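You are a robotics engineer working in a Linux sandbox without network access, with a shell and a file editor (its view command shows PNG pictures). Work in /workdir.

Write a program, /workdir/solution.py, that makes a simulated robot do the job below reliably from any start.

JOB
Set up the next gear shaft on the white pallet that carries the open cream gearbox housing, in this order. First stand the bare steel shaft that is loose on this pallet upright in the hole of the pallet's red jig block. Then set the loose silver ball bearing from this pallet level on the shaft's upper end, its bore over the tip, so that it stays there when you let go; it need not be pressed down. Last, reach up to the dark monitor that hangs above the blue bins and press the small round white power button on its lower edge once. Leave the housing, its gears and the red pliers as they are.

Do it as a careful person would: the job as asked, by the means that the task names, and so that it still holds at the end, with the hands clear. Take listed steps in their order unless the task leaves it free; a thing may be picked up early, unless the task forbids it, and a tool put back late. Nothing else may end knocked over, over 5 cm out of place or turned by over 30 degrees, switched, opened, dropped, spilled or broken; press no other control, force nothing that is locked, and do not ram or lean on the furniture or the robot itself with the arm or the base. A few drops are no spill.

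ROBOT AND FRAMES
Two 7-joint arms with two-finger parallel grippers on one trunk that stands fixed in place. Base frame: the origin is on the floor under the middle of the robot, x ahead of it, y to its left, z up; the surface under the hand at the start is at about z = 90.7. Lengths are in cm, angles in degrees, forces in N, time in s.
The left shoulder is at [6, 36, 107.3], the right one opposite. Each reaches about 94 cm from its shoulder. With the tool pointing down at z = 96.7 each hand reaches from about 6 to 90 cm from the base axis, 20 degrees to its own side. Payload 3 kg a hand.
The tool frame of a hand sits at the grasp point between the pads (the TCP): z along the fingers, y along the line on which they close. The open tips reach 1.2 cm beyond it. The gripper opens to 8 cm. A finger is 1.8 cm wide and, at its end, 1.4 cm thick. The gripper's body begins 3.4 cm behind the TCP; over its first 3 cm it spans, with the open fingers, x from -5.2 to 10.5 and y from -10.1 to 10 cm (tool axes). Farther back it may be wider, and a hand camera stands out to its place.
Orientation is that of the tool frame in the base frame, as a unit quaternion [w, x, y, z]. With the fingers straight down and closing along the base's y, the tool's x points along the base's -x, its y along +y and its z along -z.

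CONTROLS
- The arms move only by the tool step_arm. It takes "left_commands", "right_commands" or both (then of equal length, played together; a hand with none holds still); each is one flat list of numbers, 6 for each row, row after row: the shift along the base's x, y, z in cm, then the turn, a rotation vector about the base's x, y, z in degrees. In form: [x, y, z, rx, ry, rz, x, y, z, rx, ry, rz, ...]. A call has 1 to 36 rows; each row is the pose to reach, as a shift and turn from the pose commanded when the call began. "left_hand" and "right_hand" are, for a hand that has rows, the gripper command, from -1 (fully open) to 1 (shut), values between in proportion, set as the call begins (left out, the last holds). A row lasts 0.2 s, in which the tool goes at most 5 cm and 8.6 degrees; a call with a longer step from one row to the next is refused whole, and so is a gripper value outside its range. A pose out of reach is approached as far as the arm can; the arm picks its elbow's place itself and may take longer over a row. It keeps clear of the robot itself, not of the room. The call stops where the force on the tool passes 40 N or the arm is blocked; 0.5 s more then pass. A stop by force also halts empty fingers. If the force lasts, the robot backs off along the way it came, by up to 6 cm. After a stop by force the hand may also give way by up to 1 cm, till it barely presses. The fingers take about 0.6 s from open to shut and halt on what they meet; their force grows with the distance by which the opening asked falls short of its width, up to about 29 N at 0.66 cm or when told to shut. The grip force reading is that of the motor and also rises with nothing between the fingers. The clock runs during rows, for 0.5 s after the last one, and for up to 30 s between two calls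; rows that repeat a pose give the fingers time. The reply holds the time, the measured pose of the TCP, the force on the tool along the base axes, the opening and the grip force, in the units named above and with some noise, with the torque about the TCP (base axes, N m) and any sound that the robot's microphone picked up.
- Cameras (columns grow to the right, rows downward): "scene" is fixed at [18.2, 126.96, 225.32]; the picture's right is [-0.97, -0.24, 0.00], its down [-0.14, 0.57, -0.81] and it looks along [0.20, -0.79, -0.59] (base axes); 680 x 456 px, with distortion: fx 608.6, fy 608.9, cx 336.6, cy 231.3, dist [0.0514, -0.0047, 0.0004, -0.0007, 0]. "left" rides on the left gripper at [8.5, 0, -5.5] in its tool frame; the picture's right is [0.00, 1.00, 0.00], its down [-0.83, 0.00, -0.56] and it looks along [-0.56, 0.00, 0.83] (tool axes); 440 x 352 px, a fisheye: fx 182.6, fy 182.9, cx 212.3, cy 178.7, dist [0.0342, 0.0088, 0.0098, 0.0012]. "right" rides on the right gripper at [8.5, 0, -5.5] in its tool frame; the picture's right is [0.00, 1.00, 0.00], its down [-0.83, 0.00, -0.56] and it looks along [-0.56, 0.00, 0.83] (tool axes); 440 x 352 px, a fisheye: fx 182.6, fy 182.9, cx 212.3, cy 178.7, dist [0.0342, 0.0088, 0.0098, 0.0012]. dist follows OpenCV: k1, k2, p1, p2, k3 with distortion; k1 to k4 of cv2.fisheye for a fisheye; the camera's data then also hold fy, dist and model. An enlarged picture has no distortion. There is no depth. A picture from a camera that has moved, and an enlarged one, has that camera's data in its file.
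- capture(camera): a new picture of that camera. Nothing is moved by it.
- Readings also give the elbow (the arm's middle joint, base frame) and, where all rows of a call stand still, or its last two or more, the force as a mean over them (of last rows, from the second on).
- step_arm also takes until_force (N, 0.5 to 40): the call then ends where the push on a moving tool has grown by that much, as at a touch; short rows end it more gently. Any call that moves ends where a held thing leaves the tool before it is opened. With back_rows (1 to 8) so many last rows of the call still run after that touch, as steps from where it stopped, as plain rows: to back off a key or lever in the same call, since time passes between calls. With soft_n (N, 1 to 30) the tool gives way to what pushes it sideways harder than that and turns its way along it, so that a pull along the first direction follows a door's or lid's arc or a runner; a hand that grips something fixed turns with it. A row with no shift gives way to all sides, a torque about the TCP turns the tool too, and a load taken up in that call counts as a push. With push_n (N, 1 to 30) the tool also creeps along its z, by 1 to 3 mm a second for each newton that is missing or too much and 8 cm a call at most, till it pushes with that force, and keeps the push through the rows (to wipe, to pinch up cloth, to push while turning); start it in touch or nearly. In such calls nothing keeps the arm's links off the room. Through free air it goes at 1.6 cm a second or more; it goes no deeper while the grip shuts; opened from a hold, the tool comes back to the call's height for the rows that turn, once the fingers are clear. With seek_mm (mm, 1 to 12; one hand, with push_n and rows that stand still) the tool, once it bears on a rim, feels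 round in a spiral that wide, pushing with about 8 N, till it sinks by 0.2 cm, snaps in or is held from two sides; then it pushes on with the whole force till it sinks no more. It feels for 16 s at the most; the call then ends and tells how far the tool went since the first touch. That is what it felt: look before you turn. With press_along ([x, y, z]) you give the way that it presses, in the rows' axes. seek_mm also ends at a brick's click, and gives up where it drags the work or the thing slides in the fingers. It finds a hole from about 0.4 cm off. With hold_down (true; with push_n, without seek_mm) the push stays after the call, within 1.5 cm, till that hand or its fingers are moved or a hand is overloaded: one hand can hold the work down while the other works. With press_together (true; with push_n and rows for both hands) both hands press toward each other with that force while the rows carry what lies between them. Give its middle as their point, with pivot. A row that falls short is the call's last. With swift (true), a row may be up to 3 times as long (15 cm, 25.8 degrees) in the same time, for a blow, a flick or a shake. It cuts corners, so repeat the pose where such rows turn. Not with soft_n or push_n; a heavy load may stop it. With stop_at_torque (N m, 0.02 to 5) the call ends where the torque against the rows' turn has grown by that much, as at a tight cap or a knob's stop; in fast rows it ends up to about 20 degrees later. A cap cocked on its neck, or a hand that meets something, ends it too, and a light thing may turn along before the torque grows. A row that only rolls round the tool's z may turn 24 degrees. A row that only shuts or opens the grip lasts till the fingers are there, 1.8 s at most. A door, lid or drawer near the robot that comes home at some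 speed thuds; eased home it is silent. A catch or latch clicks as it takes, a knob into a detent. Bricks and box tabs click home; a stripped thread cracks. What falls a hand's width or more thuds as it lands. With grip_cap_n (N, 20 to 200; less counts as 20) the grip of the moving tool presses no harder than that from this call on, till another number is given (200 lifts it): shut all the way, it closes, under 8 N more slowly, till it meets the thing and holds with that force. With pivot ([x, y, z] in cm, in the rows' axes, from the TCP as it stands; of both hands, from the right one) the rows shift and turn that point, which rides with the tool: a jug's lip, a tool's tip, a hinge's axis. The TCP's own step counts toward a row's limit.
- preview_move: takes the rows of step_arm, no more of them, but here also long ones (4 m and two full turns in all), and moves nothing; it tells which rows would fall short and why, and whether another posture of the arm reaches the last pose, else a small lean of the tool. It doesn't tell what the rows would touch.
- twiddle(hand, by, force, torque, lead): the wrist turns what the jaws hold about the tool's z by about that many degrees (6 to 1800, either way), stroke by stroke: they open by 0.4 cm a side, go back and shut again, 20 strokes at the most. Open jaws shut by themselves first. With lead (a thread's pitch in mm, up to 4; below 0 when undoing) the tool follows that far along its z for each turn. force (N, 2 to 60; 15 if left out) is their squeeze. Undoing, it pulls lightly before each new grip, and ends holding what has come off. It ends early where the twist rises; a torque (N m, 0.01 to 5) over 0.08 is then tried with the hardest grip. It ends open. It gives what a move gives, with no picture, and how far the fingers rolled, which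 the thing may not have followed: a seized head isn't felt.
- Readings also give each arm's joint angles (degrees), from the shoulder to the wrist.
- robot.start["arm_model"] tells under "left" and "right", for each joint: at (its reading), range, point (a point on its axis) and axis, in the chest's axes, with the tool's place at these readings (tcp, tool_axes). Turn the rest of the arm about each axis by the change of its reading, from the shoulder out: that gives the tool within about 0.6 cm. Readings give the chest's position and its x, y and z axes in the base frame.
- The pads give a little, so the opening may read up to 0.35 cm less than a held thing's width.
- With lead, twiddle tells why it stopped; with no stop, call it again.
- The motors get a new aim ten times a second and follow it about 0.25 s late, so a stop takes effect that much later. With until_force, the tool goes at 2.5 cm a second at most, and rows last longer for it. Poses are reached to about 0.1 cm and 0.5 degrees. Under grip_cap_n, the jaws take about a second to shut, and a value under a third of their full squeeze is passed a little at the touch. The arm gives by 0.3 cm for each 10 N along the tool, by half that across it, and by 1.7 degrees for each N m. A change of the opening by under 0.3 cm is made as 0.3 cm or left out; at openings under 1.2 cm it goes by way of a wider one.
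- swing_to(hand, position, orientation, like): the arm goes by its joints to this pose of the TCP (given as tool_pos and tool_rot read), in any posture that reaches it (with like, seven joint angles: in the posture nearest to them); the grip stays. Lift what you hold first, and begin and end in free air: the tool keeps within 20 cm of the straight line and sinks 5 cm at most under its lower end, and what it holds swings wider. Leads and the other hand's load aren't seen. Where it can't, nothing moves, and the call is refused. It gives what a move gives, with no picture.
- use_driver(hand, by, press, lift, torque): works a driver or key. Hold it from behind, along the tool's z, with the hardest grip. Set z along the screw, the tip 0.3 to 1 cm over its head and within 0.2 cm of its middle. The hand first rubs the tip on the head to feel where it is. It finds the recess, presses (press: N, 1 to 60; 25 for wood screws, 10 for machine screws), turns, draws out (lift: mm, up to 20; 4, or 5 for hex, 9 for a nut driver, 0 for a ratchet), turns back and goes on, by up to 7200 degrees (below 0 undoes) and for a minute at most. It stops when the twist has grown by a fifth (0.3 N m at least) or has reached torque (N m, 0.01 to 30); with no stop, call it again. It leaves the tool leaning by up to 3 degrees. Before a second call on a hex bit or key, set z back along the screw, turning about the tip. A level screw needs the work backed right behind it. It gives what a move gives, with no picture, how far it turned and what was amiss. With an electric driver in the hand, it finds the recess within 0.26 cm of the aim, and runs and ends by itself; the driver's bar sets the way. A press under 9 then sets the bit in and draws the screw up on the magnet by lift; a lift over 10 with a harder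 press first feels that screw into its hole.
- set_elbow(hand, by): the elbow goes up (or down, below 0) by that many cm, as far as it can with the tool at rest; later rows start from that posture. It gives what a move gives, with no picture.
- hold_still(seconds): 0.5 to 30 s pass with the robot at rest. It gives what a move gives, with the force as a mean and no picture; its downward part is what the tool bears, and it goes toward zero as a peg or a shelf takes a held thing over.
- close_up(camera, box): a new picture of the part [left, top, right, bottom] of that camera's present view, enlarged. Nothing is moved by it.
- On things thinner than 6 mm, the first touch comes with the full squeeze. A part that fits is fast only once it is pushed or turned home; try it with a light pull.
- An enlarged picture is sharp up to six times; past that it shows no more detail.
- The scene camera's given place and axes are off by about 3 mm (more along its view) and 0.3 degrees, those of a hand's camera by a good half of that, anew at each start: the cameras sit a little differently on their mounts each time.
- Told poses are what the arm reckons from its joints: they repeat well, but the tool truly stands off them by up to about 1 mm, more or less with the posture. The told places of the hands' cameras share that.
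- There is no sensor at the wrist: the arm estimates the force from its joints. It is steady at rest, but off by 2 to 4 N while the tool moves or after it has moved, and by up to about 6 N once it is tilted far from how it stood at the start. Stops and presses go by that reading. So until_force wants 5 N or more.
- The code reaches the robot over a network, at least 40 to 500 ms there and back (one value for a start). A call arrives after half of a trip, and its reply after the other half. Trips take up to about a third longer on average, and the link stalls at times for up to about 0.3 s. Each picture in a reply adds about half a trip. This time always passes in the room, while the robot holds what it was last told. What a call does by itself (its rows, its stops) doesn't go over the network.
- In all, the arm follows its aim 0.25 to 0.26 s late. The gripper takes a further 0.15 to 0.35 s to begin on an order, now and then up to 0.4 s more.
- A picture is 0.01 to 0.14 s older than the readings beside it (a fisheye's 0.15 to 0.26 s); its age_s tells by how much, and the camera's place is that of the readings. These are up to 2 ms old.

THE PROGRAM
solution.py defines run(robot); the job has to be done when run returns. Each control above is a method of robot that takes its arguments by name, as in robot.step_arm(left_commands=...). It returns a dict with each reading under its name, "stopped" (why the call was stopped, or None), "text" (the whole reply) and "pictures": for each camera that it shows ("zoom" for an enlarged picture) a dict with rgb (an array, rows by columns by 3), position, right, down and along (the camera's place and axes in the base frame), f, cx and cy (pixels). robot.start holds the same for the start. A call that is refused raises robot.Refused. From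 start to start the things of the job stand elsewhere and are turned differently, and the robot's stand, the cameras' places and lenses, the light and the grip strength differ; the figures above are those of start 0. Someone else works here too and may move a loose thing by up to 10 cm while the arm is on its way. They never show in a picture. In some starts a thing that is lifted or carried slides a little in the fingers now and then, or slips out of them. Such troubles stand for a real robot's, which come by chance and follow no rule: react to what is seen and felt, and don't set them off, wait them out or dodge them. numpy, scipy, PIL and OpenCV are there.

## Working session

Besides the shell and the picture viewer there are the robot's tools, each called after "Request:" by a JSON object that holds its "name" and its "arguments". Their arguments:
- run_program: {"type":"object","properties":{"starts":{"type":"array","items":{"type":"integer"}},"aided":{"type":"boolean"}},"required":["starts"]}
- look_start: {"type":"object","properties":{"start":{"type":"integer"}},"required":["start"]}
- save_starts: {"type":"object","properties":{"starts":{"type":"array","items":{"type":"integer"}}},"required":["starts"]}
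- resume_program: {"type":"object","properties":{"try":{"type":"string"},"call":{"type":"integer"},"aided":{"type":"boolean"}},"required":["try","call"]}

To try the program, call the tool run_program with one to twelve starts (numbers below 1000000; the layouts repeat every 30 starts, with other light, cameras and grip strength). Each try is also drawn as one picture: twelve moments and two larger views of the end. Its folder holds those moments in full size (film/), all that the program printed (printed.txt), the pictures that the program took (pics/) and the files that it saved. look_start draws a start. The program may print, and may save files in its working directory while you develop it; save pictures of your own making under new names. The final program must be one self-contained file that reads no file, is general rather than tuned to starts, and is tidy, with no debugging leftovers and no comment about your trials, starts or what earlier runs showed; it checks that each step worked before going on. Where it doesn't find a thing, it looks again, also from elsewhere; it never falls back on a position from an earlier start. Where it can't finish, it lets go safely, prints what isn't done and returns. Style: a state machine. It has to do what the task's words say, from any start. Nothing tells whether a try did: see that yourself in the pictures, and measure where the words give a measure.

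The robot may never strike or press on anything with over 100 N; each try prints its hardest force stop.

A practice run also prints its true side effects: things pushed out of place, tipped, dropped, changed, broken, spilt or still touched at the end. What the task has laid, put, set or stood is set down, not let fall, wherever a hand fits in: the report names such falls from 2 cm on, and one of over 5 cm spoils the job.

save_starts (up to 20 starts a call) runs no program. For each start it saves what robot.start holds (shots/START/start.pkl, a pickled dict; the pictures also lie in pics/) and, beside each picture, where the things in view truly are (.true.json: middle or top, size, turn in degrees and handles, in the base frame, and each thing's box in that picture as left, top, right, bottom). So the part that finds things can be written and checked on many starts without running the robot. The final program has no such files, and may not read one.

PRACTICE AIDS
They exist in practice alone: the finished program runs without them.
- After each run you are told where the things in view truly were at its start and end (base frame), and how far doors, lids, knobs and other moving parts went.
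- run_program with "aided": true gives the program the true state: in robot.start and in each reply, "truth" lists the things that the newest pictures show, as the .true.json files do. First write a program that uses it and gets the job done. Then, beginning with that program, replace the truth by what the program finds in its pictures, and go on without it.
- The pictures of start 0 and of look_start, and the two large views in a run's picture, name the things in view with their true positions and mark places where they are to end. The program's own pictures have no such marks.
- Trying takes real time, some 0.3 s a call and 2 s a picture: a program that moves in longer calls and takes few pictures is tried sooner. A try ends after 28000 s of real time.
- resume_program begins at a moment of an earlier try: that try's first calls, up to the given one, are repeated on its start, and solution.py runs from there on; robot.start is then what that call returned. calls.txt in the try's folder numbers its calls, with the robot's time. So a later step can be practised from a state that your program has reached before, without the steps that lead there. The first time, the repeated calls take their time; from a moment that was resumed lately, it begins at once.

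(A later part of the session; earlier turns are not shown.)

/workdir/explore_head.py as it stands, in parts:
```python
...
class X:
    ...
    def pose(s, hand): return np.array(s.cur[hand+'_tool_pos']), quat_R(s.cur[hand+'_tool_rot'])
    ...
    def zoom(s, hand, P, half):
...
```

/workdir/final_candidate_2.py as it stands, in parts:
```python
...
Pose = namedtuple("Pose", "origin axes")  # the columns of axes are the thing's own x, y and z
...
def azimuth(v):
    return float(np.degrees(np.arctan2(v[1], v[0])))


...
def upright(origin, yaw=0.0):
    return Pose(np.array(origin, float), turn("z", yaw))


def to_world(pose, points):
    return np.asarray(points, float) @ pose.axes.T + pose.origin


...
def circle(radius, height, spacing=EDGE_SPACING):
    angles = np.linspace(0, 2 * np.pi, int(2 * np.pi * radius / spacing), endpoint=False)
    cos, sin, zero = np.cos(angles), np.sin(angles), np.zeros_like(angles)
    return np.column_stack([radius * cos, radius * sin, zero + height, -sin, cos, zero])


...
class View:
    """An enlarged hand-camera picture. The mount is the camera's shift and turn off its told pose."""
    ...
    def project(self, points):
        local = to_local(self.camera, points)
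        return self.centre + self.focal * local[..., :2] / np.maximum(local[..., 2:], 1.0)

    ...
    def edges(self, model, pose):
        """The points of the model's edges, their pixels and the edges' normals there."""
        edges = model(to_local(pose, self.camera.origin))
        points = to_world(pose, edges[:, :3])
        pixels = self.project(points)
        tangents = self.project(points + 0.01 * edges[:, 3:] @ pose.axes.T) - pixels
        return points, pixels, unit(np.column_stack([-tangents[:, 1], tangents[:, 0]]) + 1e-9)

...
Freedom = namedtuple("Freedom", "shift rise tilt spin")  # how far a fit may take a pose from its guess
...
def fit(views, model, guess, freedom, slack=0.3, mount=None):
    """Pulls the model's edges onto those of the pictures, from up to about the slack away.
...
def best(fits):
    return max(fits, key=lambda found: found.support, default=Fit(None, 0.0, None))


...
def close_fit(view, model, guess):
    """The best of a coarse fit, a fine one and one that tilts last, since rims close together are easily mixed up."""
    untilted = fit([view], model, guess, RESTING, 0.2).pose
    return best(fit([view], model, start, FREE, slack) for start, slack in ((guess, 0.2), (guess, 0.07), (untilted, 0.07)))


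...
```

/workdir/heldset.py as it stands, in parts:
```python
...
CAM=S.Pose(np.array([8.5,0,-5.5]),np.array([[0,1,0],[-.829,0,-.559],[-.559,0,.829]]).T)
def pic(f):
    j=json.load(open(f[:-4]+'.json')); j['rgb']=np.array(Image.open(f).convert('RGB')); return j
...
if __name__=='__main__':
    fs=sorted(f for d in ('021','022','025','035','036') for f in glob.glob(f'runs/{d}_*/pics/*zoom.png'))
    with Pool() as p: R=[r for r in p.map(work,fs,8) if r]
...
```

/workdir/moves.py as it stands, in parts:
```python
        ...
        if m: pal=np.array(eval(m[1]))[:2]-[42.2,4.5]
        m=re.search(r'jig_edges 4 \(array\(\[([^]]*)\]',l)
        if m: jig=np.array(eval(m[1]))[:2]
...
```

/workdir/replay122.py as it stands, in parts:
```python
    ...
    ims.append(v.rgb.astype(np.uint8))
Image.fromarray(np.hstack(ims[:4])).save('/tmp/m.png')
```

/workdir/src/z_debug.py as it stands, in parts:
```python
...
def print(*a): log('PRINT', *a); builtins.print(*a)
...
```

```bash
cd /workdir && export OMP_NUM_THREADS=1 OPENBLAS_NUM_THREADS=1
cat > maprefit.py <<'P'
import re
from heldset import *
import final_candidate_2 as N
np.set_printoptions(precision=2,suppress=True)
C={('101',0):(.036,.01),('101',1):(.044,.001),('108',0):(.022,-.008),('108',1):(.109,-.007),('113',0):(-.066,.005),('113',1):(.047,.027),('122',0):(.146,-.012),('122',1):(.018,.097)}
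arr=lambda s:np.array([float(x) for x in re.findall(r'-?\d+\.?\d*',s)])
out={}; ims=[]
for st in ('101','108','113','122'):
    D=f'runs/041_start{st}/'; L=open(D+'log.txt').read().split('\n')
    fs=sorted(glob.glob(D+'pics/*zoom.png')); m=np.zeros(6)
    cal=[l for l in L if 'jig_edges 4' in l][0]; j0=arr(cal.split('array(')[1].split(')')[0])
    views=[N.View(pic(f),m) for f in fs[1:5]]
    f=N.best(N.fit(views,N.jig_edges,N.upright(j0,y),N.Freedom(1,.5,.2,3),.6,m) for y in {'101':[0],'108':[0],'113':[79],'122':[-1]}[st]); m=f.mount; jig=N.upright(f.pose.origin,N.azimuth(f.pose.axes[:,0]))
    looks=0
    for l in L:
        if l.endswith(' look'): looks+=1
        if l.startswith('LINE'):
            k=int(l.split()[1]); v=N.View(pic(fs[looks-1]),m)
            u,_,vt=np.linalg.svd(v.told.axes@CAM.axes.T); axes=u@vt; tool=N.Pose(v.told.origin-axes@CAM.origin,axes)
            hole0=arr(l.split('hole')[1].split('load')[0]); lo=arr(l.split('load')[1].split('yaw')[0])
            old=N.close_fit(v,N.seated_shaft_edges,N.upright(N.to_world(tool,lo[:3]))).pose
            h=N.fit([v],N.jig_edges,N.Pose(hole0,jig.axes),N.ON_PALLET,.25).pose
            feet={'seated':old,'full':N.fit([v],N.shaft_edges,old,N.FREE,.07).pose,'fullup':N.fit([v],N.shaft_edges,N.upright(old.origin),N.RESTING,.1).pose,'seatup':N.fit([v],N.seated_shaft_edges,N.upright(old.origin),N.RESTING,.1).pose}
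            holes={'free':h,'calz':N.fit([v],N.jig_edges,N.Pose(np.append(hole0[:2],jig.origin[2]),jig.axes),N.Freedom(1,.005,.05,3),.1).pose}
            for a,ft in feet.items():
                for b,hh in holes.items():
                    d=((ft.origin-hh.origin)-(old.origin-h.origin))*[1,1,0]@axes
                    out.setdefault((a,b),[]).append(np.array(C[st,k])+d[:2])
            im=cv2.resize(v.rgb.astype(np.uint8),None,fx=3,fy=3,interpolation=cv2.INTER_CUBIC)
            for model,p in ((N.shaft_edges,feet['full']),(N.jig_edges,h)):
                for x,y in v.edges(model,p)[1]: cv2.circle(im,(int(x*3+1.5),int(y*3+1.5)),1,(0,255,0),-1)
            c=(v.project(old.origin)*3).astype(int); ims.append(im[c[1]-130:c[1]+200,c[0]-165:c[0]+165])
for k,v in out.items():
    v=np.array(v); print(k,'x',v[:,0],'mean %.3f sd %.3f'%(v[:,0].mean(),v[:,0].std()),'| y mean %.3f sd %.3f'%(v[:,1].mean(),v[:,1].std()))
Image.fromarray(np.vstack([np.hstack(ims[:4]),np.hstack(ims[4:])])).save('/tmp/m.png')
P
python3 maprefit.py
```

```text
('seated', 'free') x [ 0.04  0.04  0.02  0.11 -0.07  0.05  0.15  0.02] mean 0.044 sd 0.059 | y mean 0.014 sd 0.033
('seated', 'calz') x [ 0.07  0.05  0.03  0.1  -0.04  0.06  0.13  0.03] mean 0.056 sd 0.048 | y mean 0.014 sd 0.034
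('full', 'free') x [ 0.03  0.02  0.03  0.11 -0.07  0.06  0.14  0.01] mean 0.042 sd 0.059 | y mean 0.014 sd 0.034
('full', 'calz') x [ 0.06  0.03  0.04  0.1  -0.04  0.07  0.13  0.03] mean 0.053 sd 0.049 | y mean 0.014 sd 0.035
('fullup', 'free') x [ 0.01  0.    0.01  0.09 -0.04 -0.01  0.15  0.05] mean 0.033 sd 0.058 | y mean 0.007 sd 0.032
('fullup', 'calz') x [ 0.05  0.01  0.03  0.08 -0.02  0.    0.14  0.07] mean 0.044 sd 0.047 | y mean 0.007 sd 0.033
('seatup', 'free') x [ 0.01  0.01  0.01  0.08 -0.04 -0.02  0.15  0.06] mean 0.035 sd 0.058 | y mean 0.004 sd 0.032
('seatup', 'calz') x [ 0.04  0.01  0.02  0.07 -0.01 -0.    0.14  0.08] mean 0.046 sd 0.048 | y mean 0.004 sd 0.033
```

View /tmp/m.png

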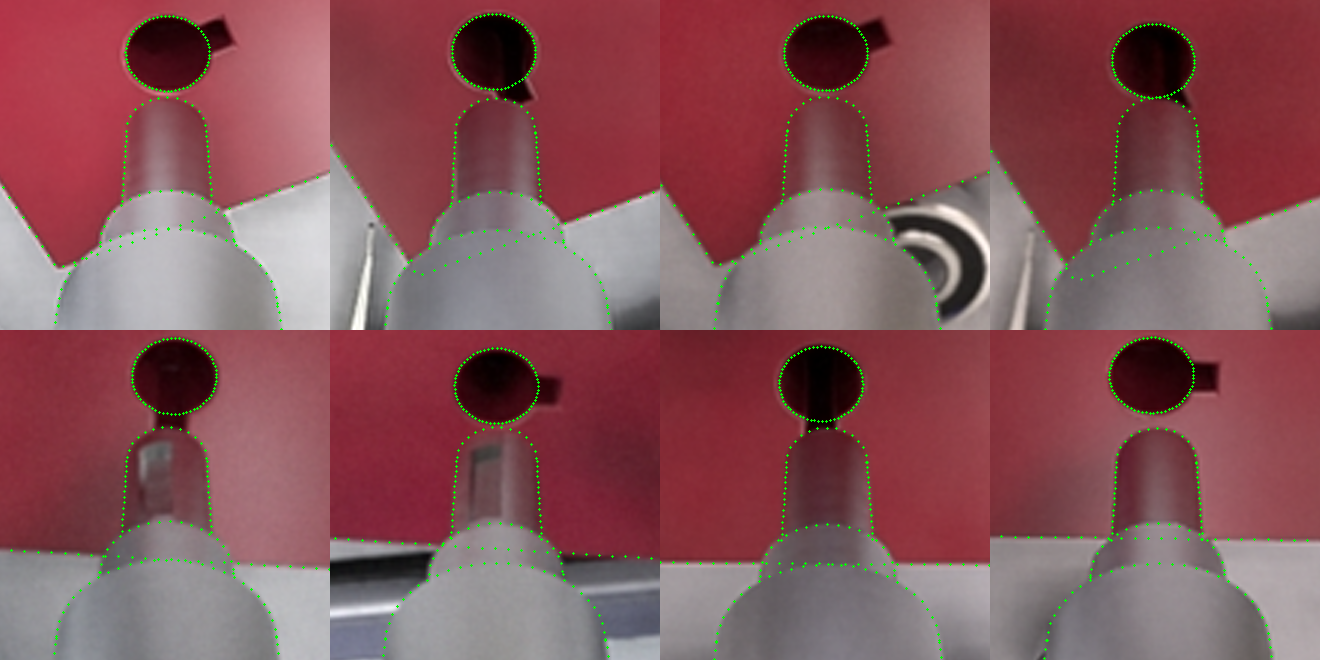

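```bash
cd /workdir && ls && cat build.sh && wc -l src/*.py && cat src/f_job.py
```

```text
__pycache__
blind_tail.py
brief.py
build.sh
cand2.py
data1.py
dev.py
drop_tail.py
edit.py
ends.py
explore_head.py
final_candidate_1.py
final_candidate_2.py
fits.py
heldeval.py
heldeval2.py
heldeval3.py
heldeval4.py
heldset.pkl
heldset.py
ik.py
insert_tail.py
lastpics.py
lg.py
log.txt
map_tail.py
maprefit.py
mapshow.py
mont.py
moves.py
off.py
orisearch.py
pics
plantest.py
plantest2.py
pmap.py
press_dir.py
press_exp.py
press_head.py
press_map.py
press_tail.py
press_tail_020.py
press_var.py
pstat.py
qstat.py
replay111.py
replay111b.py
replay122.py
runs
seek_test.py
short.py
shots
solution.py
src
start0
t1.py
t2.py
t3.py
t4.py
t5.py
t6.py
t7.py
tools.py
view
wideeval.py
#!/bin/bash
# ./build.sh [dev]  concatenates src into solution.py
cd /workdir
python3 - <<'P'
import glob
open('solution.py','w').write('\n\n\n'.join(open(f).read().strip('\n') for f in sorted(glob.glob('src/[a-y]_*.py')))+'\n')
P
[ "$1" = dev ] && cat src/z_debug.py >> solution.py
python3 -m py_compile solution.py && wc -l solution.py
  114 src/a_head.py
  111 src/b_models.py
  245 src/c_vision.py
  144 src/d_hand.py
   51 src/e_clear.py
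  588 src/f_job.py
   69 src/z_debug.py
 1322 total
# ---------------------------------------------------------------- the job

class Part(namedtuple("Part", "name edges placed_edges blocks width length grips slant base_edges seat mouth hover")):
    """A thing to be placed.

    grips: pitches of the tool against the part, each with the TCP's height on it, in order of preference
    slant: the slant from which it is best looked at
    seat:  its height in the end, in the frame of its base, which is the thing it is put in or on
    mouth: how far above the seat it may first touch the base
    hover: how far above the seat it leaves the base in view
    """

    def middle(self, pose):
        return along(pose, self.length / 2)


SHAFT = Part("shaft", shaft_edges, seated_shaft_edges, SHAFT_BLOCKS, SHAFT_WIDTH, SHAFT_LENGTH,
             grips=[(0, 7.9), (-20, 7.7), (20, 7.7), (45, 6.9), (-65, 6.9)], slant=27,
             base_edges=jig_edges, seat=-HOLE_DEPTH, mouth=HOLE_DEPTH, hover=HOLE_DEPTH + 3.0)
BEARING = Part("bearing", bearing_edges, bearing_edges, BEARING_BLOCKS, BEARING_WIDTH, BEARING_HEIGHT,
               grips=[(0, 1.2), (-20, 1.2), (20, 1.2), (-35, 1.2), (35, 1.2), (-65, 0.7)], slant=12,
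               base_edges=seated_shaft_edges, seat=SHAFT_SEAT, mouth=SHAFT_LENGTH - SHAFT_SEAT, hover=4.6)

STEPS = ["stand the shaft in the jig", "set the bearing on the shaft", "press the monitor's power button"]
SURE = 0.6  # the support from which a fit to close pictures is trusted
LIKELY = 0.45  # the same for a wide picture
GRIP_PLAY = 1.6  # how much wider than the part the fingers are opened
APPROACH = 6.5  # the height from which the fingers come down on a part
NUDGES = [np.zeros(3)] + [turn("z", angle) @ [0.15, 0, 0] for angle in (0, 120, 240, 60, 180, 300)]
MONITOR_PITCH = 80.0  # lets the camera see the monitor while the elbow stays high above the pallet
MAX_SETBACKS = 7  # in a row
MAX_PICKS = 20  # of one part


class State(Enum):
    SURVEY = "survey"
    FIND_PART = "find_part"
    PICK_PART = "pick_part"
    PLACE_PART = "place_part"
    CHECK_PART = "check_part"
    FIND_BUTTON = "find_button"
    CHECK_SCREEN = "check_screen"
    PRESS_BUTTON = "press_button"
    RECOVER = "recover"
    GIVE_UP = "give_up"
    PARK = "park"
    END = None


class Job:
    """The state machine. Each state is a method that returns the next state or raises a Setback."""

    def __init__(self, robot):
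        self.robot = robot
        self.hands = [Hand(robot, "right"), Hand(robot, "left")]
        self.hand = self.hands[0]
        self.steps_done = self.setbacks = self.picks = 0
        self.failed_grasps = []
        self.pallet = self.housing = self.jig = self.button = None
        self.places = {}  # the pose of each part that has been seen and is not in the hand, by name
        self.clutter = np.zeros((0, 3))
        self.load = None  # the pose of the held part in the tool's frame
        self.taken_from = None
        self.dark_glow = None  # the screen's glow before the press
        self.button_tried = False  # since it was last measured

    def run(self):
        state = State.SURVEY
        while state is not State.END:
            try:
                state = getattr(self, state.value)()
            except (Setback, self.robot.Refused) as trouble:
                self.note_setback(trouble)
                state = {State.GIVE_UP: State.PARK, State.PARK: State.END}.get(state, State.RECOVER)
            if (self.setbacks > MAX_SETBACKS or self.picks > MAX_PICKS) and state not in (State.PARK, State.END):
                state = State.GIVE_UP
        for step in STEPS[self.steps_done:]:
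            print("Not done:", step)

    def note_setback(self, trouble):
        print(f"Setback: {trouble}.")
        self.setbacks += 1

    @property
    def part(self):
        """The part that is to be placed next, if any."""
        return (SHAFT, BEARING, None, None)[self.steps_done]

    @property
    def base(self):
        """The pose of the thing that takes this part."""
        return self.jig if self.part is SHAFT else self.places[SHAFT.name]

    # ------------------------------------------------------------ states

    def survey(self):
        """Finds the pallet by its housing, and the jig on it."""
        for hand in self.hands:
            hand.move(hand.rest)
        for back, aside in ((0, 0), (0, -14), (0, 14), (6, 0)):
            self.hand.move(tool_pose(WORK_AREA + [-back, aside, 34], pitch=-10))
            view = self.hand.look(WORK_AREA + [0, aside, 0], 30)
            housing = spot_housing(view)
            if housing.support < LIKELY:
                continue
            pallet = spot_pallet(view, housing.pose)
            if pallet.support < LIKELY:
                continue
            self.housing = upright(housing.pose.origin, azimuth(housing.pose.axes[:, 0]))
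            self.pallet = upright(pallet.pose.origin, azimuth(pallet.pose.axes[:, 0]))
            self.find_jig(view)
            self.calibrate()
            return State.FIND_PART
        raise Setback("the pallet with the open housing is not in sight")

    def find_part(self):
        """Searches wide pictures for the loose part, and measures it from close by."""
        part = self.part
        self.unwind_arm()
        self.places.pop(part.name, None)
        dismissed = []
        for view in self.overviews():
            self.sees_jig(view)
            for spotted in self.spot_part(view, dismissed):
                self.take_hand_for(tool_pose(along(spotted, part.length)), tool_pose(along(self.base, part.seat + 8)))
                if self.examine(part.edges, spotted, part.slant):
                    return State.PICK_PART
                dismissed.append(spotted.origin)
        raise Setback(f"the {part.name} is not in sight")

    def pick_part(self):
        """Closes the fingers on the part, looking twice on the way that it is still there, and lifts it."""
        grasp = self.plan_grasp()
        part, hand = self.part, self.hand
        hand.set_opening(part.width + GRIP_PLAY)
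        self.travel(shifted(grasp, APPROACH * UP))
        self.confirm_part_unmoved()
        hand.feel_towards(grasp)
        if hand.miss(grasp) > 0.5:
            self.failed_grasps.append(grasp)
            raise Setback(f"the fingers met something on their way to the {part.name}")
        self.confirm_part_unmoved()
        hand.set_opening(0.0)
        if not self.grips_full_width():
            self.failed_grasps.append(grasp)
            hand.set_opening(part.width + GRIP_PLAY)
            raise Setback(f"the fingers did not close on the {part.name}")
        self.taken_from = self.places.pop(part.name)
        self.load = relative(hand.pose, self.taken_from)
        self.picks, self.setbacks, self.failed_grasps = self.picks + 1, 0, []
        hand.move(shifted(hand.aim, 4.0 * UP), 1.0)
        return State.PLACE_PART

    def place_part(self):
        """Lines the part up over its base, lowers it until it bears, and lets go once it is seen to be home."""
        part, hand = self.part, self.hand
        over_origin = flat_distance(self.look_at_load().origin, self.taken_from.origin) < 1.5
        if over_origin and not self.grips_full_width():
            self.put_back()
            raise Setback(f"the {part.name} has slid to the finger tips")
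        self.line_up()
        home = self.plan_placing()
        self.lower_part(home)
        if not hand.stopped or abs(self.look_at_load().origin[2] - along(self.base, part.seat)[2]) > 0.3:
            hand.move(shifted(hand.aim, (home.origin[2] + part.hover - hand.aim.origin[2]) * UP), 1.0)
            raise Setback(f"the {part.name} did not come to bear on its seat")
        self.let_go()
        return State.CHECK_PART

    def check_part(self):
        """Looks whether the part stands where it belongs with the hand away."""
        part = self.part
        seat = upright(along(self.base, part.seat))
        if not self.examine(part.placed_edges, seat, 30):
            self.note_setback(f"the {part.name} is not on its seat")
            return State.FIND_PART
        pose = self.places[part.name]
        if lean(pose) > 5 or flat_distance(pose.origin, seat.origin) > 0.35 or abs(pose.origin[2] - seat.origin[2]) > 0.45:
            self.note_setback(f"the {part.name} does not sit right")
            return State.PICK_PART
        self.steps_done += 1
        self.setbacks, self.picks, self.taken_from = 0, 0, None
        return State.FIND_PART if self.part else State.FIND_BUTTON

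    def find_button(self):
        """Searches the monitor's lower edge for the button, and measures it from several sides."""
        self.change_hand(self.hands[0])
        hand = self.hand
        self.travel(self.ready_pose())
        self.unwind_arm()
        hand.set_opening(FULL_OPENING)
        for yaw, aside in ((0, 0), (-15, 0), (15, 0), (0, 14), (0, -14)):
            target = self.pallet.origin + MONITOR_FROM_PALLET + [0, aside, 0]
            hand.move(hand.viewpoint(target, yaw, 33, 120, MONITOR_PITCH))
            spotted = spot_button(hand.look(target, 15), target)
            if spotted.support >= SURE and self.measure_button(spotted.pose):
                return State.CHECK_SCREEN
        raise Setback("the power button is not in sight")

    def check_screen(self):
        """Looks whether the screen has lit up, which shows that the press has taken."""
        hand, screen = self.hand, to_world(self.button, [0, 5, 0])
        hand.move(hand.viewpoint(screen, 0, 24, 116, MONITOR_PITCH))
        glow = screen_glow(hand.look(screen, 9), self.button)
        if self.dark_glow is None:
            self.dark_glow = glow
        if glow > 2 * self.dark_glow:
            self.steps_done += 1
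            return State.PARK
        if self.button_tried:
            raise Setback("the screen is still dark")
        return State.PRESS_BUTTON

    def press_button(self):
        """Pushes the button and backs off in the same move."""
        hand = self.hand
        hand.move(self.poking_pose(8.0))
        hand.move(self.poking_pose(3.0), 1.5)
        hand.creep(self.poking_pose(0.6))
        inwards, outwards = np.arange(0.6, -0.9, -0.1), [0.6, 2.1]
        hand.step([self.poking_pose(gap) for gap in (*inwards, *outwards)], until_force=TOUCH, back_rows=len(outwards))
        self.button_tried = True
        hand.move(self.poking_pose(8.0))
        return State.CHECK_SCREEN

    def recover(self):
        """Picks the job up again after a setback."""
        if self.jig is None or not self.hands[0].calibrated:
            return State.SURVEY
        if self.part is None:
            self.leave_monitor()
            return State.FIND_BUTTON
        self.hand.settle()
        if self.holds():
            return State.PLACE_PART
        self.load = None
        over_base = flat_distance(self.hand.pose.origin, self.base.origin) < 3
        return State.CHECK_PART if over_base and self.taken_from else State.FIND_PART

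    def give_up(self):
        """Sets down whatever is still in the hand."""
        self.hand.settle()
        if self.holds():
            self.put_back()
        return State.PARK

    def park(self):
        """Takes the hand clear of the work."""
        self.leave_monitor()
        self.rest_hand()
        return State.END

    # ------------------------------------------------------------ looking

    def overviews(self):
        """Wide pictures of the pallet, each from another side."""
        for ahead, twist in ((6, 0), (6, 90), (6, -90), (-6, 0), (12, 0)):
            hand, target = self.hand, to_world(self.pallet, [ahead, 0, 0])
            self.travel(hand.viewpoint(target, hand.middle_yaw(target) + twist, 30, 12))
            yield hand.look(target, 21)

    def jig_model(self):
        return filled_jig_edges if self.steps_done else jig_edges

    def sees_jig(self, view):
        """Notes the jig's place if this picture shows it."""
        found = spot_jig(view, self.pallet, self.jig_model())
        if found.support >= SURE:
            self.move_jig(found.pose)
        return found.support >= SURE

    def find_jig(self, view):
        if not self.sees_jig(view) and not any(map(self.sees_jig, self.overviews())):
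            raise Setback("the jig is not in sight")

    def move_jig(self, pose):
        self.jig = upright(pose.origin, azimuth(pose.axes[:, 0]))
        if self.steps_done:
            self.places[SHAFT.name] = shifted(self.jig, SHAFT.seat * UP)

    def calibrate(self):
        """Finds how the camera sits on the hand, from the jig as seen with the hand turned and pitched both ways."""
        hand, model = self.hand, self.jig_model()
        for _ in range(3):
            views, middle = [], hand.middle_yaw(self.jig.origin)
            for twist, pitch in ((-90, 0), (0, 30), (0, -25), (90, 0)):
                self.travel(hand.viewpoint(self.jig.origin, middle - twist * hand.outward, 22, 15 + 0.7 * pitch, pitch))
                views.append(hand.look(self.jig.origin, 9))
            found = fit(views, model, self.jig, Freedom(1.0, 0.5, 0.2, 3.0), 0.6, hand.mount)
            if min(support(view, model, found.pose) for view in views) >= SURE:
                hand.mount, hand.calibrated = found.mount, True
                rise = found.pose.origin[2] - JIG_SIZE[2] - self.pallet.origin[2]
                self.pallet = shifted(self.pallet, rise * UP)
                self.housing = shifted(self.housing, (self.pallet.origin[2] + HOUSING_HEIGHT - self.housing.origin[2]) * UP)
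                self.move_jig(found.pose)
                return
            self.find_jig(next(self.overviews()))
        raise Setback("the camera cannot be calibrated on the jig")

    def spot_part(self, view, dismissed):
        """Likely poses of the loose part in a wide picture: on the pallet or on the jig, on its end or on its side."""
< truncated lines 386-394 >
...es, itertools.islice(guesses, 10), ON_PALLET, step)
                if found.support >= LIKELY:
                    yield found.pose

    def examine(self, model, guess, slant):
        """Measures the part from two sides, notes its place, and tells whether it was there."""
        part, hand, views = self.part, self.hand, []
        target = part.middle(guess)
        middle = hand.middle_yaw(target)
        first = np.clip(hand.yaw_and_tilt(hand.pose)[0], middle - 120, middle + 120)
        for yaw in (first, first + (90 if first < middle else -90)):
            self.travel(hand.viewpoint(target, yaw, min(22, self.pallet.origin[2] + 27 - target[2]), slant))
            views.append(hand.look(target, 7.5))
        nearby = scan(views[-1], model, upright(guess.origin), 1.2, [guess.axes], 0.1)
        found, leaning = (best_fit(views, model, [guess] + nearby[:1], freedom) for freedom in (RESTING, FREE))
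        if leaning.support > found.support + 0.02:
            found = leaning
        if min(support(view, model, found.pose) for view in views) < LIKELY or found.support < SURE:
            return False
        self.places[part.name] = found.pose
        if part is BEARING:
            self.clutter = np.vstack([clutter_round(view, self.pallet, part.middle(found.pose), 2.9) for view in views])
        return True

    def measure_button(self, guess):
        """Finds the button where the lines of sight from three sides meet, and tells whether it was there."""
        hand, eyes, sights = self.hand, [], []
        for yaw, distance, slant in ((-12, 26, 120), (25, 20, 120), (5, 18, 132)):
            hand.move(hand.viewpoint(guess.origin, yaw, distance, slant, MONITOR_PITCH))
            view = hand.look(guess.origin, 6)
            nearby = scan(view, button_edges, guess, 2.4, [guess.axes], 0.1)
            seen = best_fit([view], button_edges, [guess] + nearby[:1], Freedom(1.0, 1.0, 3.0, 3.0), 0.2)
            if seen.support < SURE:
                return False
            eyes.append(view.camera.origin)
            sights.append(unit(seen.pose.origin - view.camera.origin))
            guess = seen.pose
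        middle, spread = meeting_point(np.array(eyes), np.array(sights))
        if spread > 0.3:
            return False
        self.button, self.button_tried = Pose(middle, guess.axes), False
        return True

    def confirm_part_unmoved(self):
        """Checks as much of the part as other things leave in sight."""
        part, pose = self.part, self.places[self.part.name]
        view = self.hand.look(part.middle(pose), 6.5)
        edges = part.placed_edges(to_local(pose, view.camera.origin))
        sights = np.linspace(to_world(pose, edges[:, :3]), view.camera.origin, 30)
        in_sight = gaps(sights, self.obstacles(part)).min(axis=0) > 0.1
        if in_sight.mean() < 0.3:
            return
        seen = best(fit([view], lambda eye: edges[in_sight], pose, STANDING, slack) for slack in (0.15, 0.07))
        if seen.support < SURE or flat_distance(part.middle(seen.pose), part.middle(pose)) > 0.35:
            raise Setback(f"the {part.name} is no longer where it was seen")

    def measure_load(self, view):
        """Finds the held part in a picture, even if it has slid or swung between the pads, and returns its pose."""
        part, tool = self.part, self.hand.pose
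        if not self.holds():
            raise Setback(f"the {part.name} has left the fingers")

        def is_gripped(pose):
            return clearance([along(tool, 0.3)], [(pose, part.blocks)]) < 1.2

        fits = [close_fit(view, part.placed_edges, compose(tool, self.load))]
        if fits[0].support < 0.72:
            between_pads = Pose(to_world(tool, self.load.origin * [1, 0, 1]), tool.axes @ turn("x", 90))
            squared = aligning(self.load.axes[:, 2], self.load.axes[:, 2] * [1, 0, 1]) @ self.load.axes
            swings = [tool.axes @ turn("y", angle) @ squared for angle in range(-48, 49, 6)]
            guesses = scan(view, part.placed_edges, between_pads, 1.2 + 0.5 * part.length, swings, 0.15)
            gripped = itertools.islice(filter(is_gripped, guesses), 10)
            fits += [close_fit(view, part.placed_edges, guess) for guess in gripped]
        found = best(found for found in fits if is_gripped(found.pose))
        if found.support < SURE:
            self.turn_load()
            raise Setback(f"the {part.name} cannot be made out between the fingers")
        self.load = relative(tool, found.pose)
        return found.pose

    def look_at_load(self):
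        return self.measure_load(self.hand.look(along(compose(self.hand.pose, self.load), 0.7 * self.part.length), 7))

    # ------------------------------------------------------------ moving

    def holds(self):
        return self.load is not None and self.hand.opening > 1.0

    def grips_full_width(self):
        return abs(self.hand.opening - self.part.width) < 0.45

    def obstacles(self, without=None):
        """The pose and the blocks of each thing whose place is known."""
        things = [(self.pallet, STATION_BLOCKS), (self.housing, HOUSING_BLOCKS), (self.jig, JIG_BLOCKS)]
        things += [(self.places.get(part.name), part.blocks) for part in (SHAFT, BEARING) if part is not without]
        return [(pose, blocks) for pose, blocks in things if pose is not None]

    def is_clear(self, start, end):
        """Whether hand and load stay clear on the straight way between two poses."""
        points = np.vstack([HAND_SKIN, finger_skin(self.hand.opening)])
        if self.load is not None:
            points = np.vstack([points, to_world(self.load, skin(self.part.blocks, 1.0))])
        swept = np.vstack([to_world(pose, points) for pose in [start] + self.hand.route(start, end, 2.0)])
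        return clearance(swept, self.obstacles()) > 1.3 and swept[:, 2].min() > self.pallet.origin[2] + 2.5

    def clear_way(self, goal):
        """Poses that lead straight to the goal, or else over the lowest level that is clear."""
        hand, stride = self.hand, 4.0 if self.load is None else 2.0
        if self.is_clear(hand.aim, goal):
            return hand.route(hand.aim, goal, stride)
        low, high = sorted([hand.aim.origin[2], goal.origin[2]])
        for level in np.concatenate([np.linspace(high, low, 4), high + np.arange(1, 20, 1.5)]):
            start, end = (shifted(pose, (level - pose.origin[2]) * UP) for pose in (hand.aim, goal))
            if self.is_clear(start, end):
                across = [start, *hand.route(start, end, stride), end]
                return hand.route(hand.aim, start, 1.5) + across + hand.route(end, goal, 1.5)
        return None

    def travel(self, goal):
        way = self.clear_way(goal)
        if way is None:
            raise Setback("there is no clear way")
        self.hand.follow(way)

    def ready_pose(self):
        """Over the pallet, and far enough back for the wrist to rise past the monitor."""
        return tool_pose(self.pallet.origin + [0, 8 * self.hand.outward, 25])

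    def unwind_arm(self):
        """Restores the arm's posture if its upper joints have drifted towards their ends."""
        if max(abs(self.hand.joints[0]), abs(self.hand.joints[2])) > 100:
            self.travel(self.ready_pose())
            self.hand.resume_first_posture()

    def rest_hand(self):
        if self.pallet is not None and self.hand.miss(self.hand.rest) > 2:
            self.travel(self.ready_pose())
        self.hand.move(self.hand.rest)

    def change_hand(self, hand):
        if hand is not self.hand:
            self.rest_hand()
            self.hand = hand
            hand.move(self.ready_pose())
        if not hand.calibrated:
            self.calibrate()

    def take_hand_for(self, *poses):
        """Changes hands if the one at work would have to stretch for these poses and the other less so."""
        def stretch(hand):
            return max(hand.stretch(pose) for pose in poses)

        self.change_hand(min(self.hands, key=stretch) if stretch(self.hand) > FULL_STRETCH - 5 else self.hand)

    def grasps(self, hand):
        """Poses of this hand on the part, first those that leave the most room with the least pitch."""
        part, pose = self.part, self.places[self.part.name]
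        fingers, obstacles, floor = finger_skin(part.width + GRIP_PLAY), self.obstacles(part), self.pallet.origin[2]
        clutter = cKDTree(self.clutter[:, :2])
        options = []
        for (pitch, height), spin in itertools.product(part.grips, range(0, 360, 5)):
            grasp = compose(pose, tool_pose(height * UP, spin, pitch))
            lift = max(0.0, floor + 0.25 - to_world(grasp, fingers)[:, 2].min())
            grasp = shifted(grasp, lift * UP)
            tips, body = to_world(grasp, fingers), to_world(grasp, HAND_SKIN)
            if lift > 0.65 or body[:, 2].min() < floor + 0.6 or not hand.reaches(shifted(grasp, APPROACH * UP)):
                continue
            room = clearance(np.vstack([points + rise * UP for points in (tips, body) for rise in (0, 3)]), obstacles)
            if room < 0.15:
                continue
            low = tips[tips[:, 2] < floor + 1.6]
            if len(low) and clutter.n:
                room = min(room, clutter.query(low[:, :2])[0].min())
            failures = sum(abs(grasp.axes[:, 1] @ failed.axes[:, 1]) > 0.9 for failed in self.failed_grasps)
            options.append((min(room, 1.5) - abs(pitch) / 30 - hand.twist(grasp) / 1000 - failures, grasp))
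        return [grasp for _, grasp in sorted(options, key=lambda option: -option[0])]

    def plan_grasp(self):
        """The best grasp to which there is a clear way; the other hand takes over if only it has room."""
        part, grasps = self.part, self.grasps(self.hand)
        other = next(hand for hand in self.hands if hand is not self.hand)
        if not grasps and self.grasps(other):
            self.change_hand(other)
            if self.examine(part.edges, self.places[part.name], part.slant):
                grasps = self.grasps(other)
        for grasp in grasps[:20]:
            if self.clear_way(shifted(grasp, APPROACH * UP)):
                return grasp
        raise Setback(f"there is no room to grasp the {part.name}")

    def plan_placing(self):
        """The tool's pose that has the held part upright on its seat, turned as little as leaves room."""
        part, hand = self.part, self.hand
        points = np.vstack([HAND_SKIN, finger_skin(part.width + GRIP_PLAY)])
        obstacles = self.obstacles(SHAFT)
        level = aligning(hand.pose.axes @ self.load.axes[:, 2], UP) @ hand.pose.axes
        for needed in (1.5, 0.4):
            for spin in sorted(range(-180, 180, 10), key=abs):
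                axes = turn("z", spin) @ level
                home = Pose(along(self.base, part.seat) - axes @ self.load.origin, axes)
                hover = shifted(home, part.hover * UP)
                if hand.reaches(hover) and clearance(to_world(home, points), obstacles) > needed and self.clear_way(hover):
                    return home
        raise Setback(f"there is no room to set the {part.name} down")

    def line_up(self):
        """Hovers over the base until one picture shows both it and the held part where they are thought to be."""
        part, hand = self.part, self.hand
        for _ in range(5):
            self.travel(shifted(self.plan_placing(), part.hover * UP))
            mouth = along(self.base, part.seat + part.mouth)
            view = hand.look((mouth + hand.pose.origin) / 2 + (1.5 if part is SHAFT else -1.0) * UP, 8)
            held = self.measure_load(view)
            base = fit([view], part.base_edges, self.base, ON_PALLET if part is SHAFT else Freedom(1.0, 0.1, 1.0, 1.0), 0.25)
            if base.support < LIKELY:
                self.find_jig(view)
                continue
            if part is SHAFT:
                self.move_jig(base.pose)
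            else:
                self.places[SHAFT.name] = base.pose
            if lean(held) < 2 and flat_distance(held.origin, along(self.base, part.seat)) < 0.5:
                return
        raise Setback(f"the {part.name} cannot be lined up")

    def lower_part(self, home):
        """Lowers the held part until it bears. Where it comes down on a rim, it is lifted and tried a little aside."""
        part, hand = self.part, self.hand
        for nudge in NUDGES:
            hand.move(shifted(hand.aim, 0.6 * UP), 0.5)
            hand.creep(shifted(home, nudge + (part.mouth + 0.4) * UP))
            error = (along(self.base, part.seat) + nudge - compose(hand.pose, self.load).origin) * [1, 1, 0]
            hand.creep(shifted(hand.aim, error))
            hand.feel_towards(shifted(hand.aim, -(part.mouth + 1.0) * UP))
            if hand.pose.origin[2] < home.origin[2] + part.mouth / 2:
                return

    def turn_load(self):
        """Lifts the held part as far as it takes to turn it, so that it shows in other light and surroundings."""
        hand = self.hand
        spin = 25 if hand.yaw_and_tilt(hand.aim)[0] < hand.middle_yaw(hand.aim.origin) else -25
        for rise in np.arange(0, 12, 1.5):
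            start = shifted(hand.aim, rise * UP)
            end = Pose(start.origin, turn("z", spin) @ start.axes)
            if self.is_clear(start, end):
                hand.follow(hand.route(hand.aim, start, 1.0) + hand.route(start, end, 2.0))
                return

    def put_back(self):
        """Sets the held part down where it was taken from."""
        spot = compose(self.taken_from, relative(self.load, upright([0, 0, 0])))
        if flat_distance(spot.origin, self.hand.aim.origin) > 1.5:
            self.travel(shifted(spot, 3.0 * UP))
        self.hand.feel_towards(shifted(spot, -0.5 * UP))
        self.let_go()

    def let_go(self):
        """Opens the fingers and lifts them off the part."""
        part, hand = self.part, self.hand
        hand.set_opening(part.width + GRIP_PLAY)
        self.places[part.name], self.load = compose(hand.pose, self.load), None
        hand.move(shifted(hand.aim, APPROACH * UP), 1.0)

    def poking_pose(self, gap):
        """The right tool's pose, slanted both ways, with one corner of an open finger this far before the button."""
        axes = tool_pose(self.button.origin, azimuth(-self.button.axes[:, 2]) + 30, 68).axes @ turn("z", 65)
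        return Pose(along(self.button, gap) - axes @ [-0.85, FULL_OPENING / 2 + 1.35, FINGER_TIP], axes)

    def leave_monitor(self):
        """Backs a raised hand away from the monitor and brings it down over the pallet."""
        hand = self.hand
        if self.part is None and angle_between(hand.pose.axes[:, 2], -UP) > 50:
            hand.move(shifted(hand.aim, -6 * hand.aim.axes[:, 2]), 2.0)
            hand.move(tool_pose(self.ready_pose().origin + [4, 0, 18], pitch=60))
            hand.move(self.ready_pose())


def run(robot):
    Job(robot).run()
```

```bash
cd /workdir && diff <(cat final_candidate_2.py) <(./build.sh >/dev/null 2>&1; cat solution.py); cat edit.py
```

```text
691a692
> NUDGES = [np.zeros(3)] + [turn("z", angle) @ [0.15, 0, 0] for angle in (0, 120, 240, 60, 180, 300)]
825,826c826
<         hand.creep(shifted(home, (part.mouth + 0.5) * UP))
<         hand.feel_towards(shifted(home, -0.6 * UP))
---
>         self.lower_part(home)
1196a1197,1208
> 
>     def lower_part(self, home):
>         """Lowers the held part until it bears. Where it comes down on a rim, it is lifted and tried a little aside."""
>         part, hand = self.part, self.hand
>         for nudge in NUDGES:
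>             hand.move(shifted(hand.aim, 0.6 * UP), 0.5)
>             hand.creep(shifted(home, nudge + (part.mouth + 0.4) * UP))
>             error = (along(self.base, part.seat) + nudge - compose(hand.pose, self.load).origin) * [1, 1, 0]
>             hand.creep(shifted(hand.aim, error))
>             hand.feel_towards(shifted(hand.aim, -(part.mouth + 1.0) * UP))
>             if hand.pose.origin[2] < home.origin[2] + part.mouth / 2:
>                 return
def sub(f,a,b,n=1):
    f='/workdir/src/'+f
    s=open(f).read(); assert s.count(a)==n,(f,a[:80],s.count(a))
    open(f,'w').write(s.replace(a,b))
def between(f,a,b,new):
    f='/workdir/src/'+f
    s=open(f).read(); i=s.index(a); j=s.index(b,i) if b else len(s)
    open(f,'w').write(s[:i]+new+s[j:])
A,B,C,D,E,J='a_head.py','b_models.py','c_vision.py','d_hand.py','e_clear.py','f_job.py'
```

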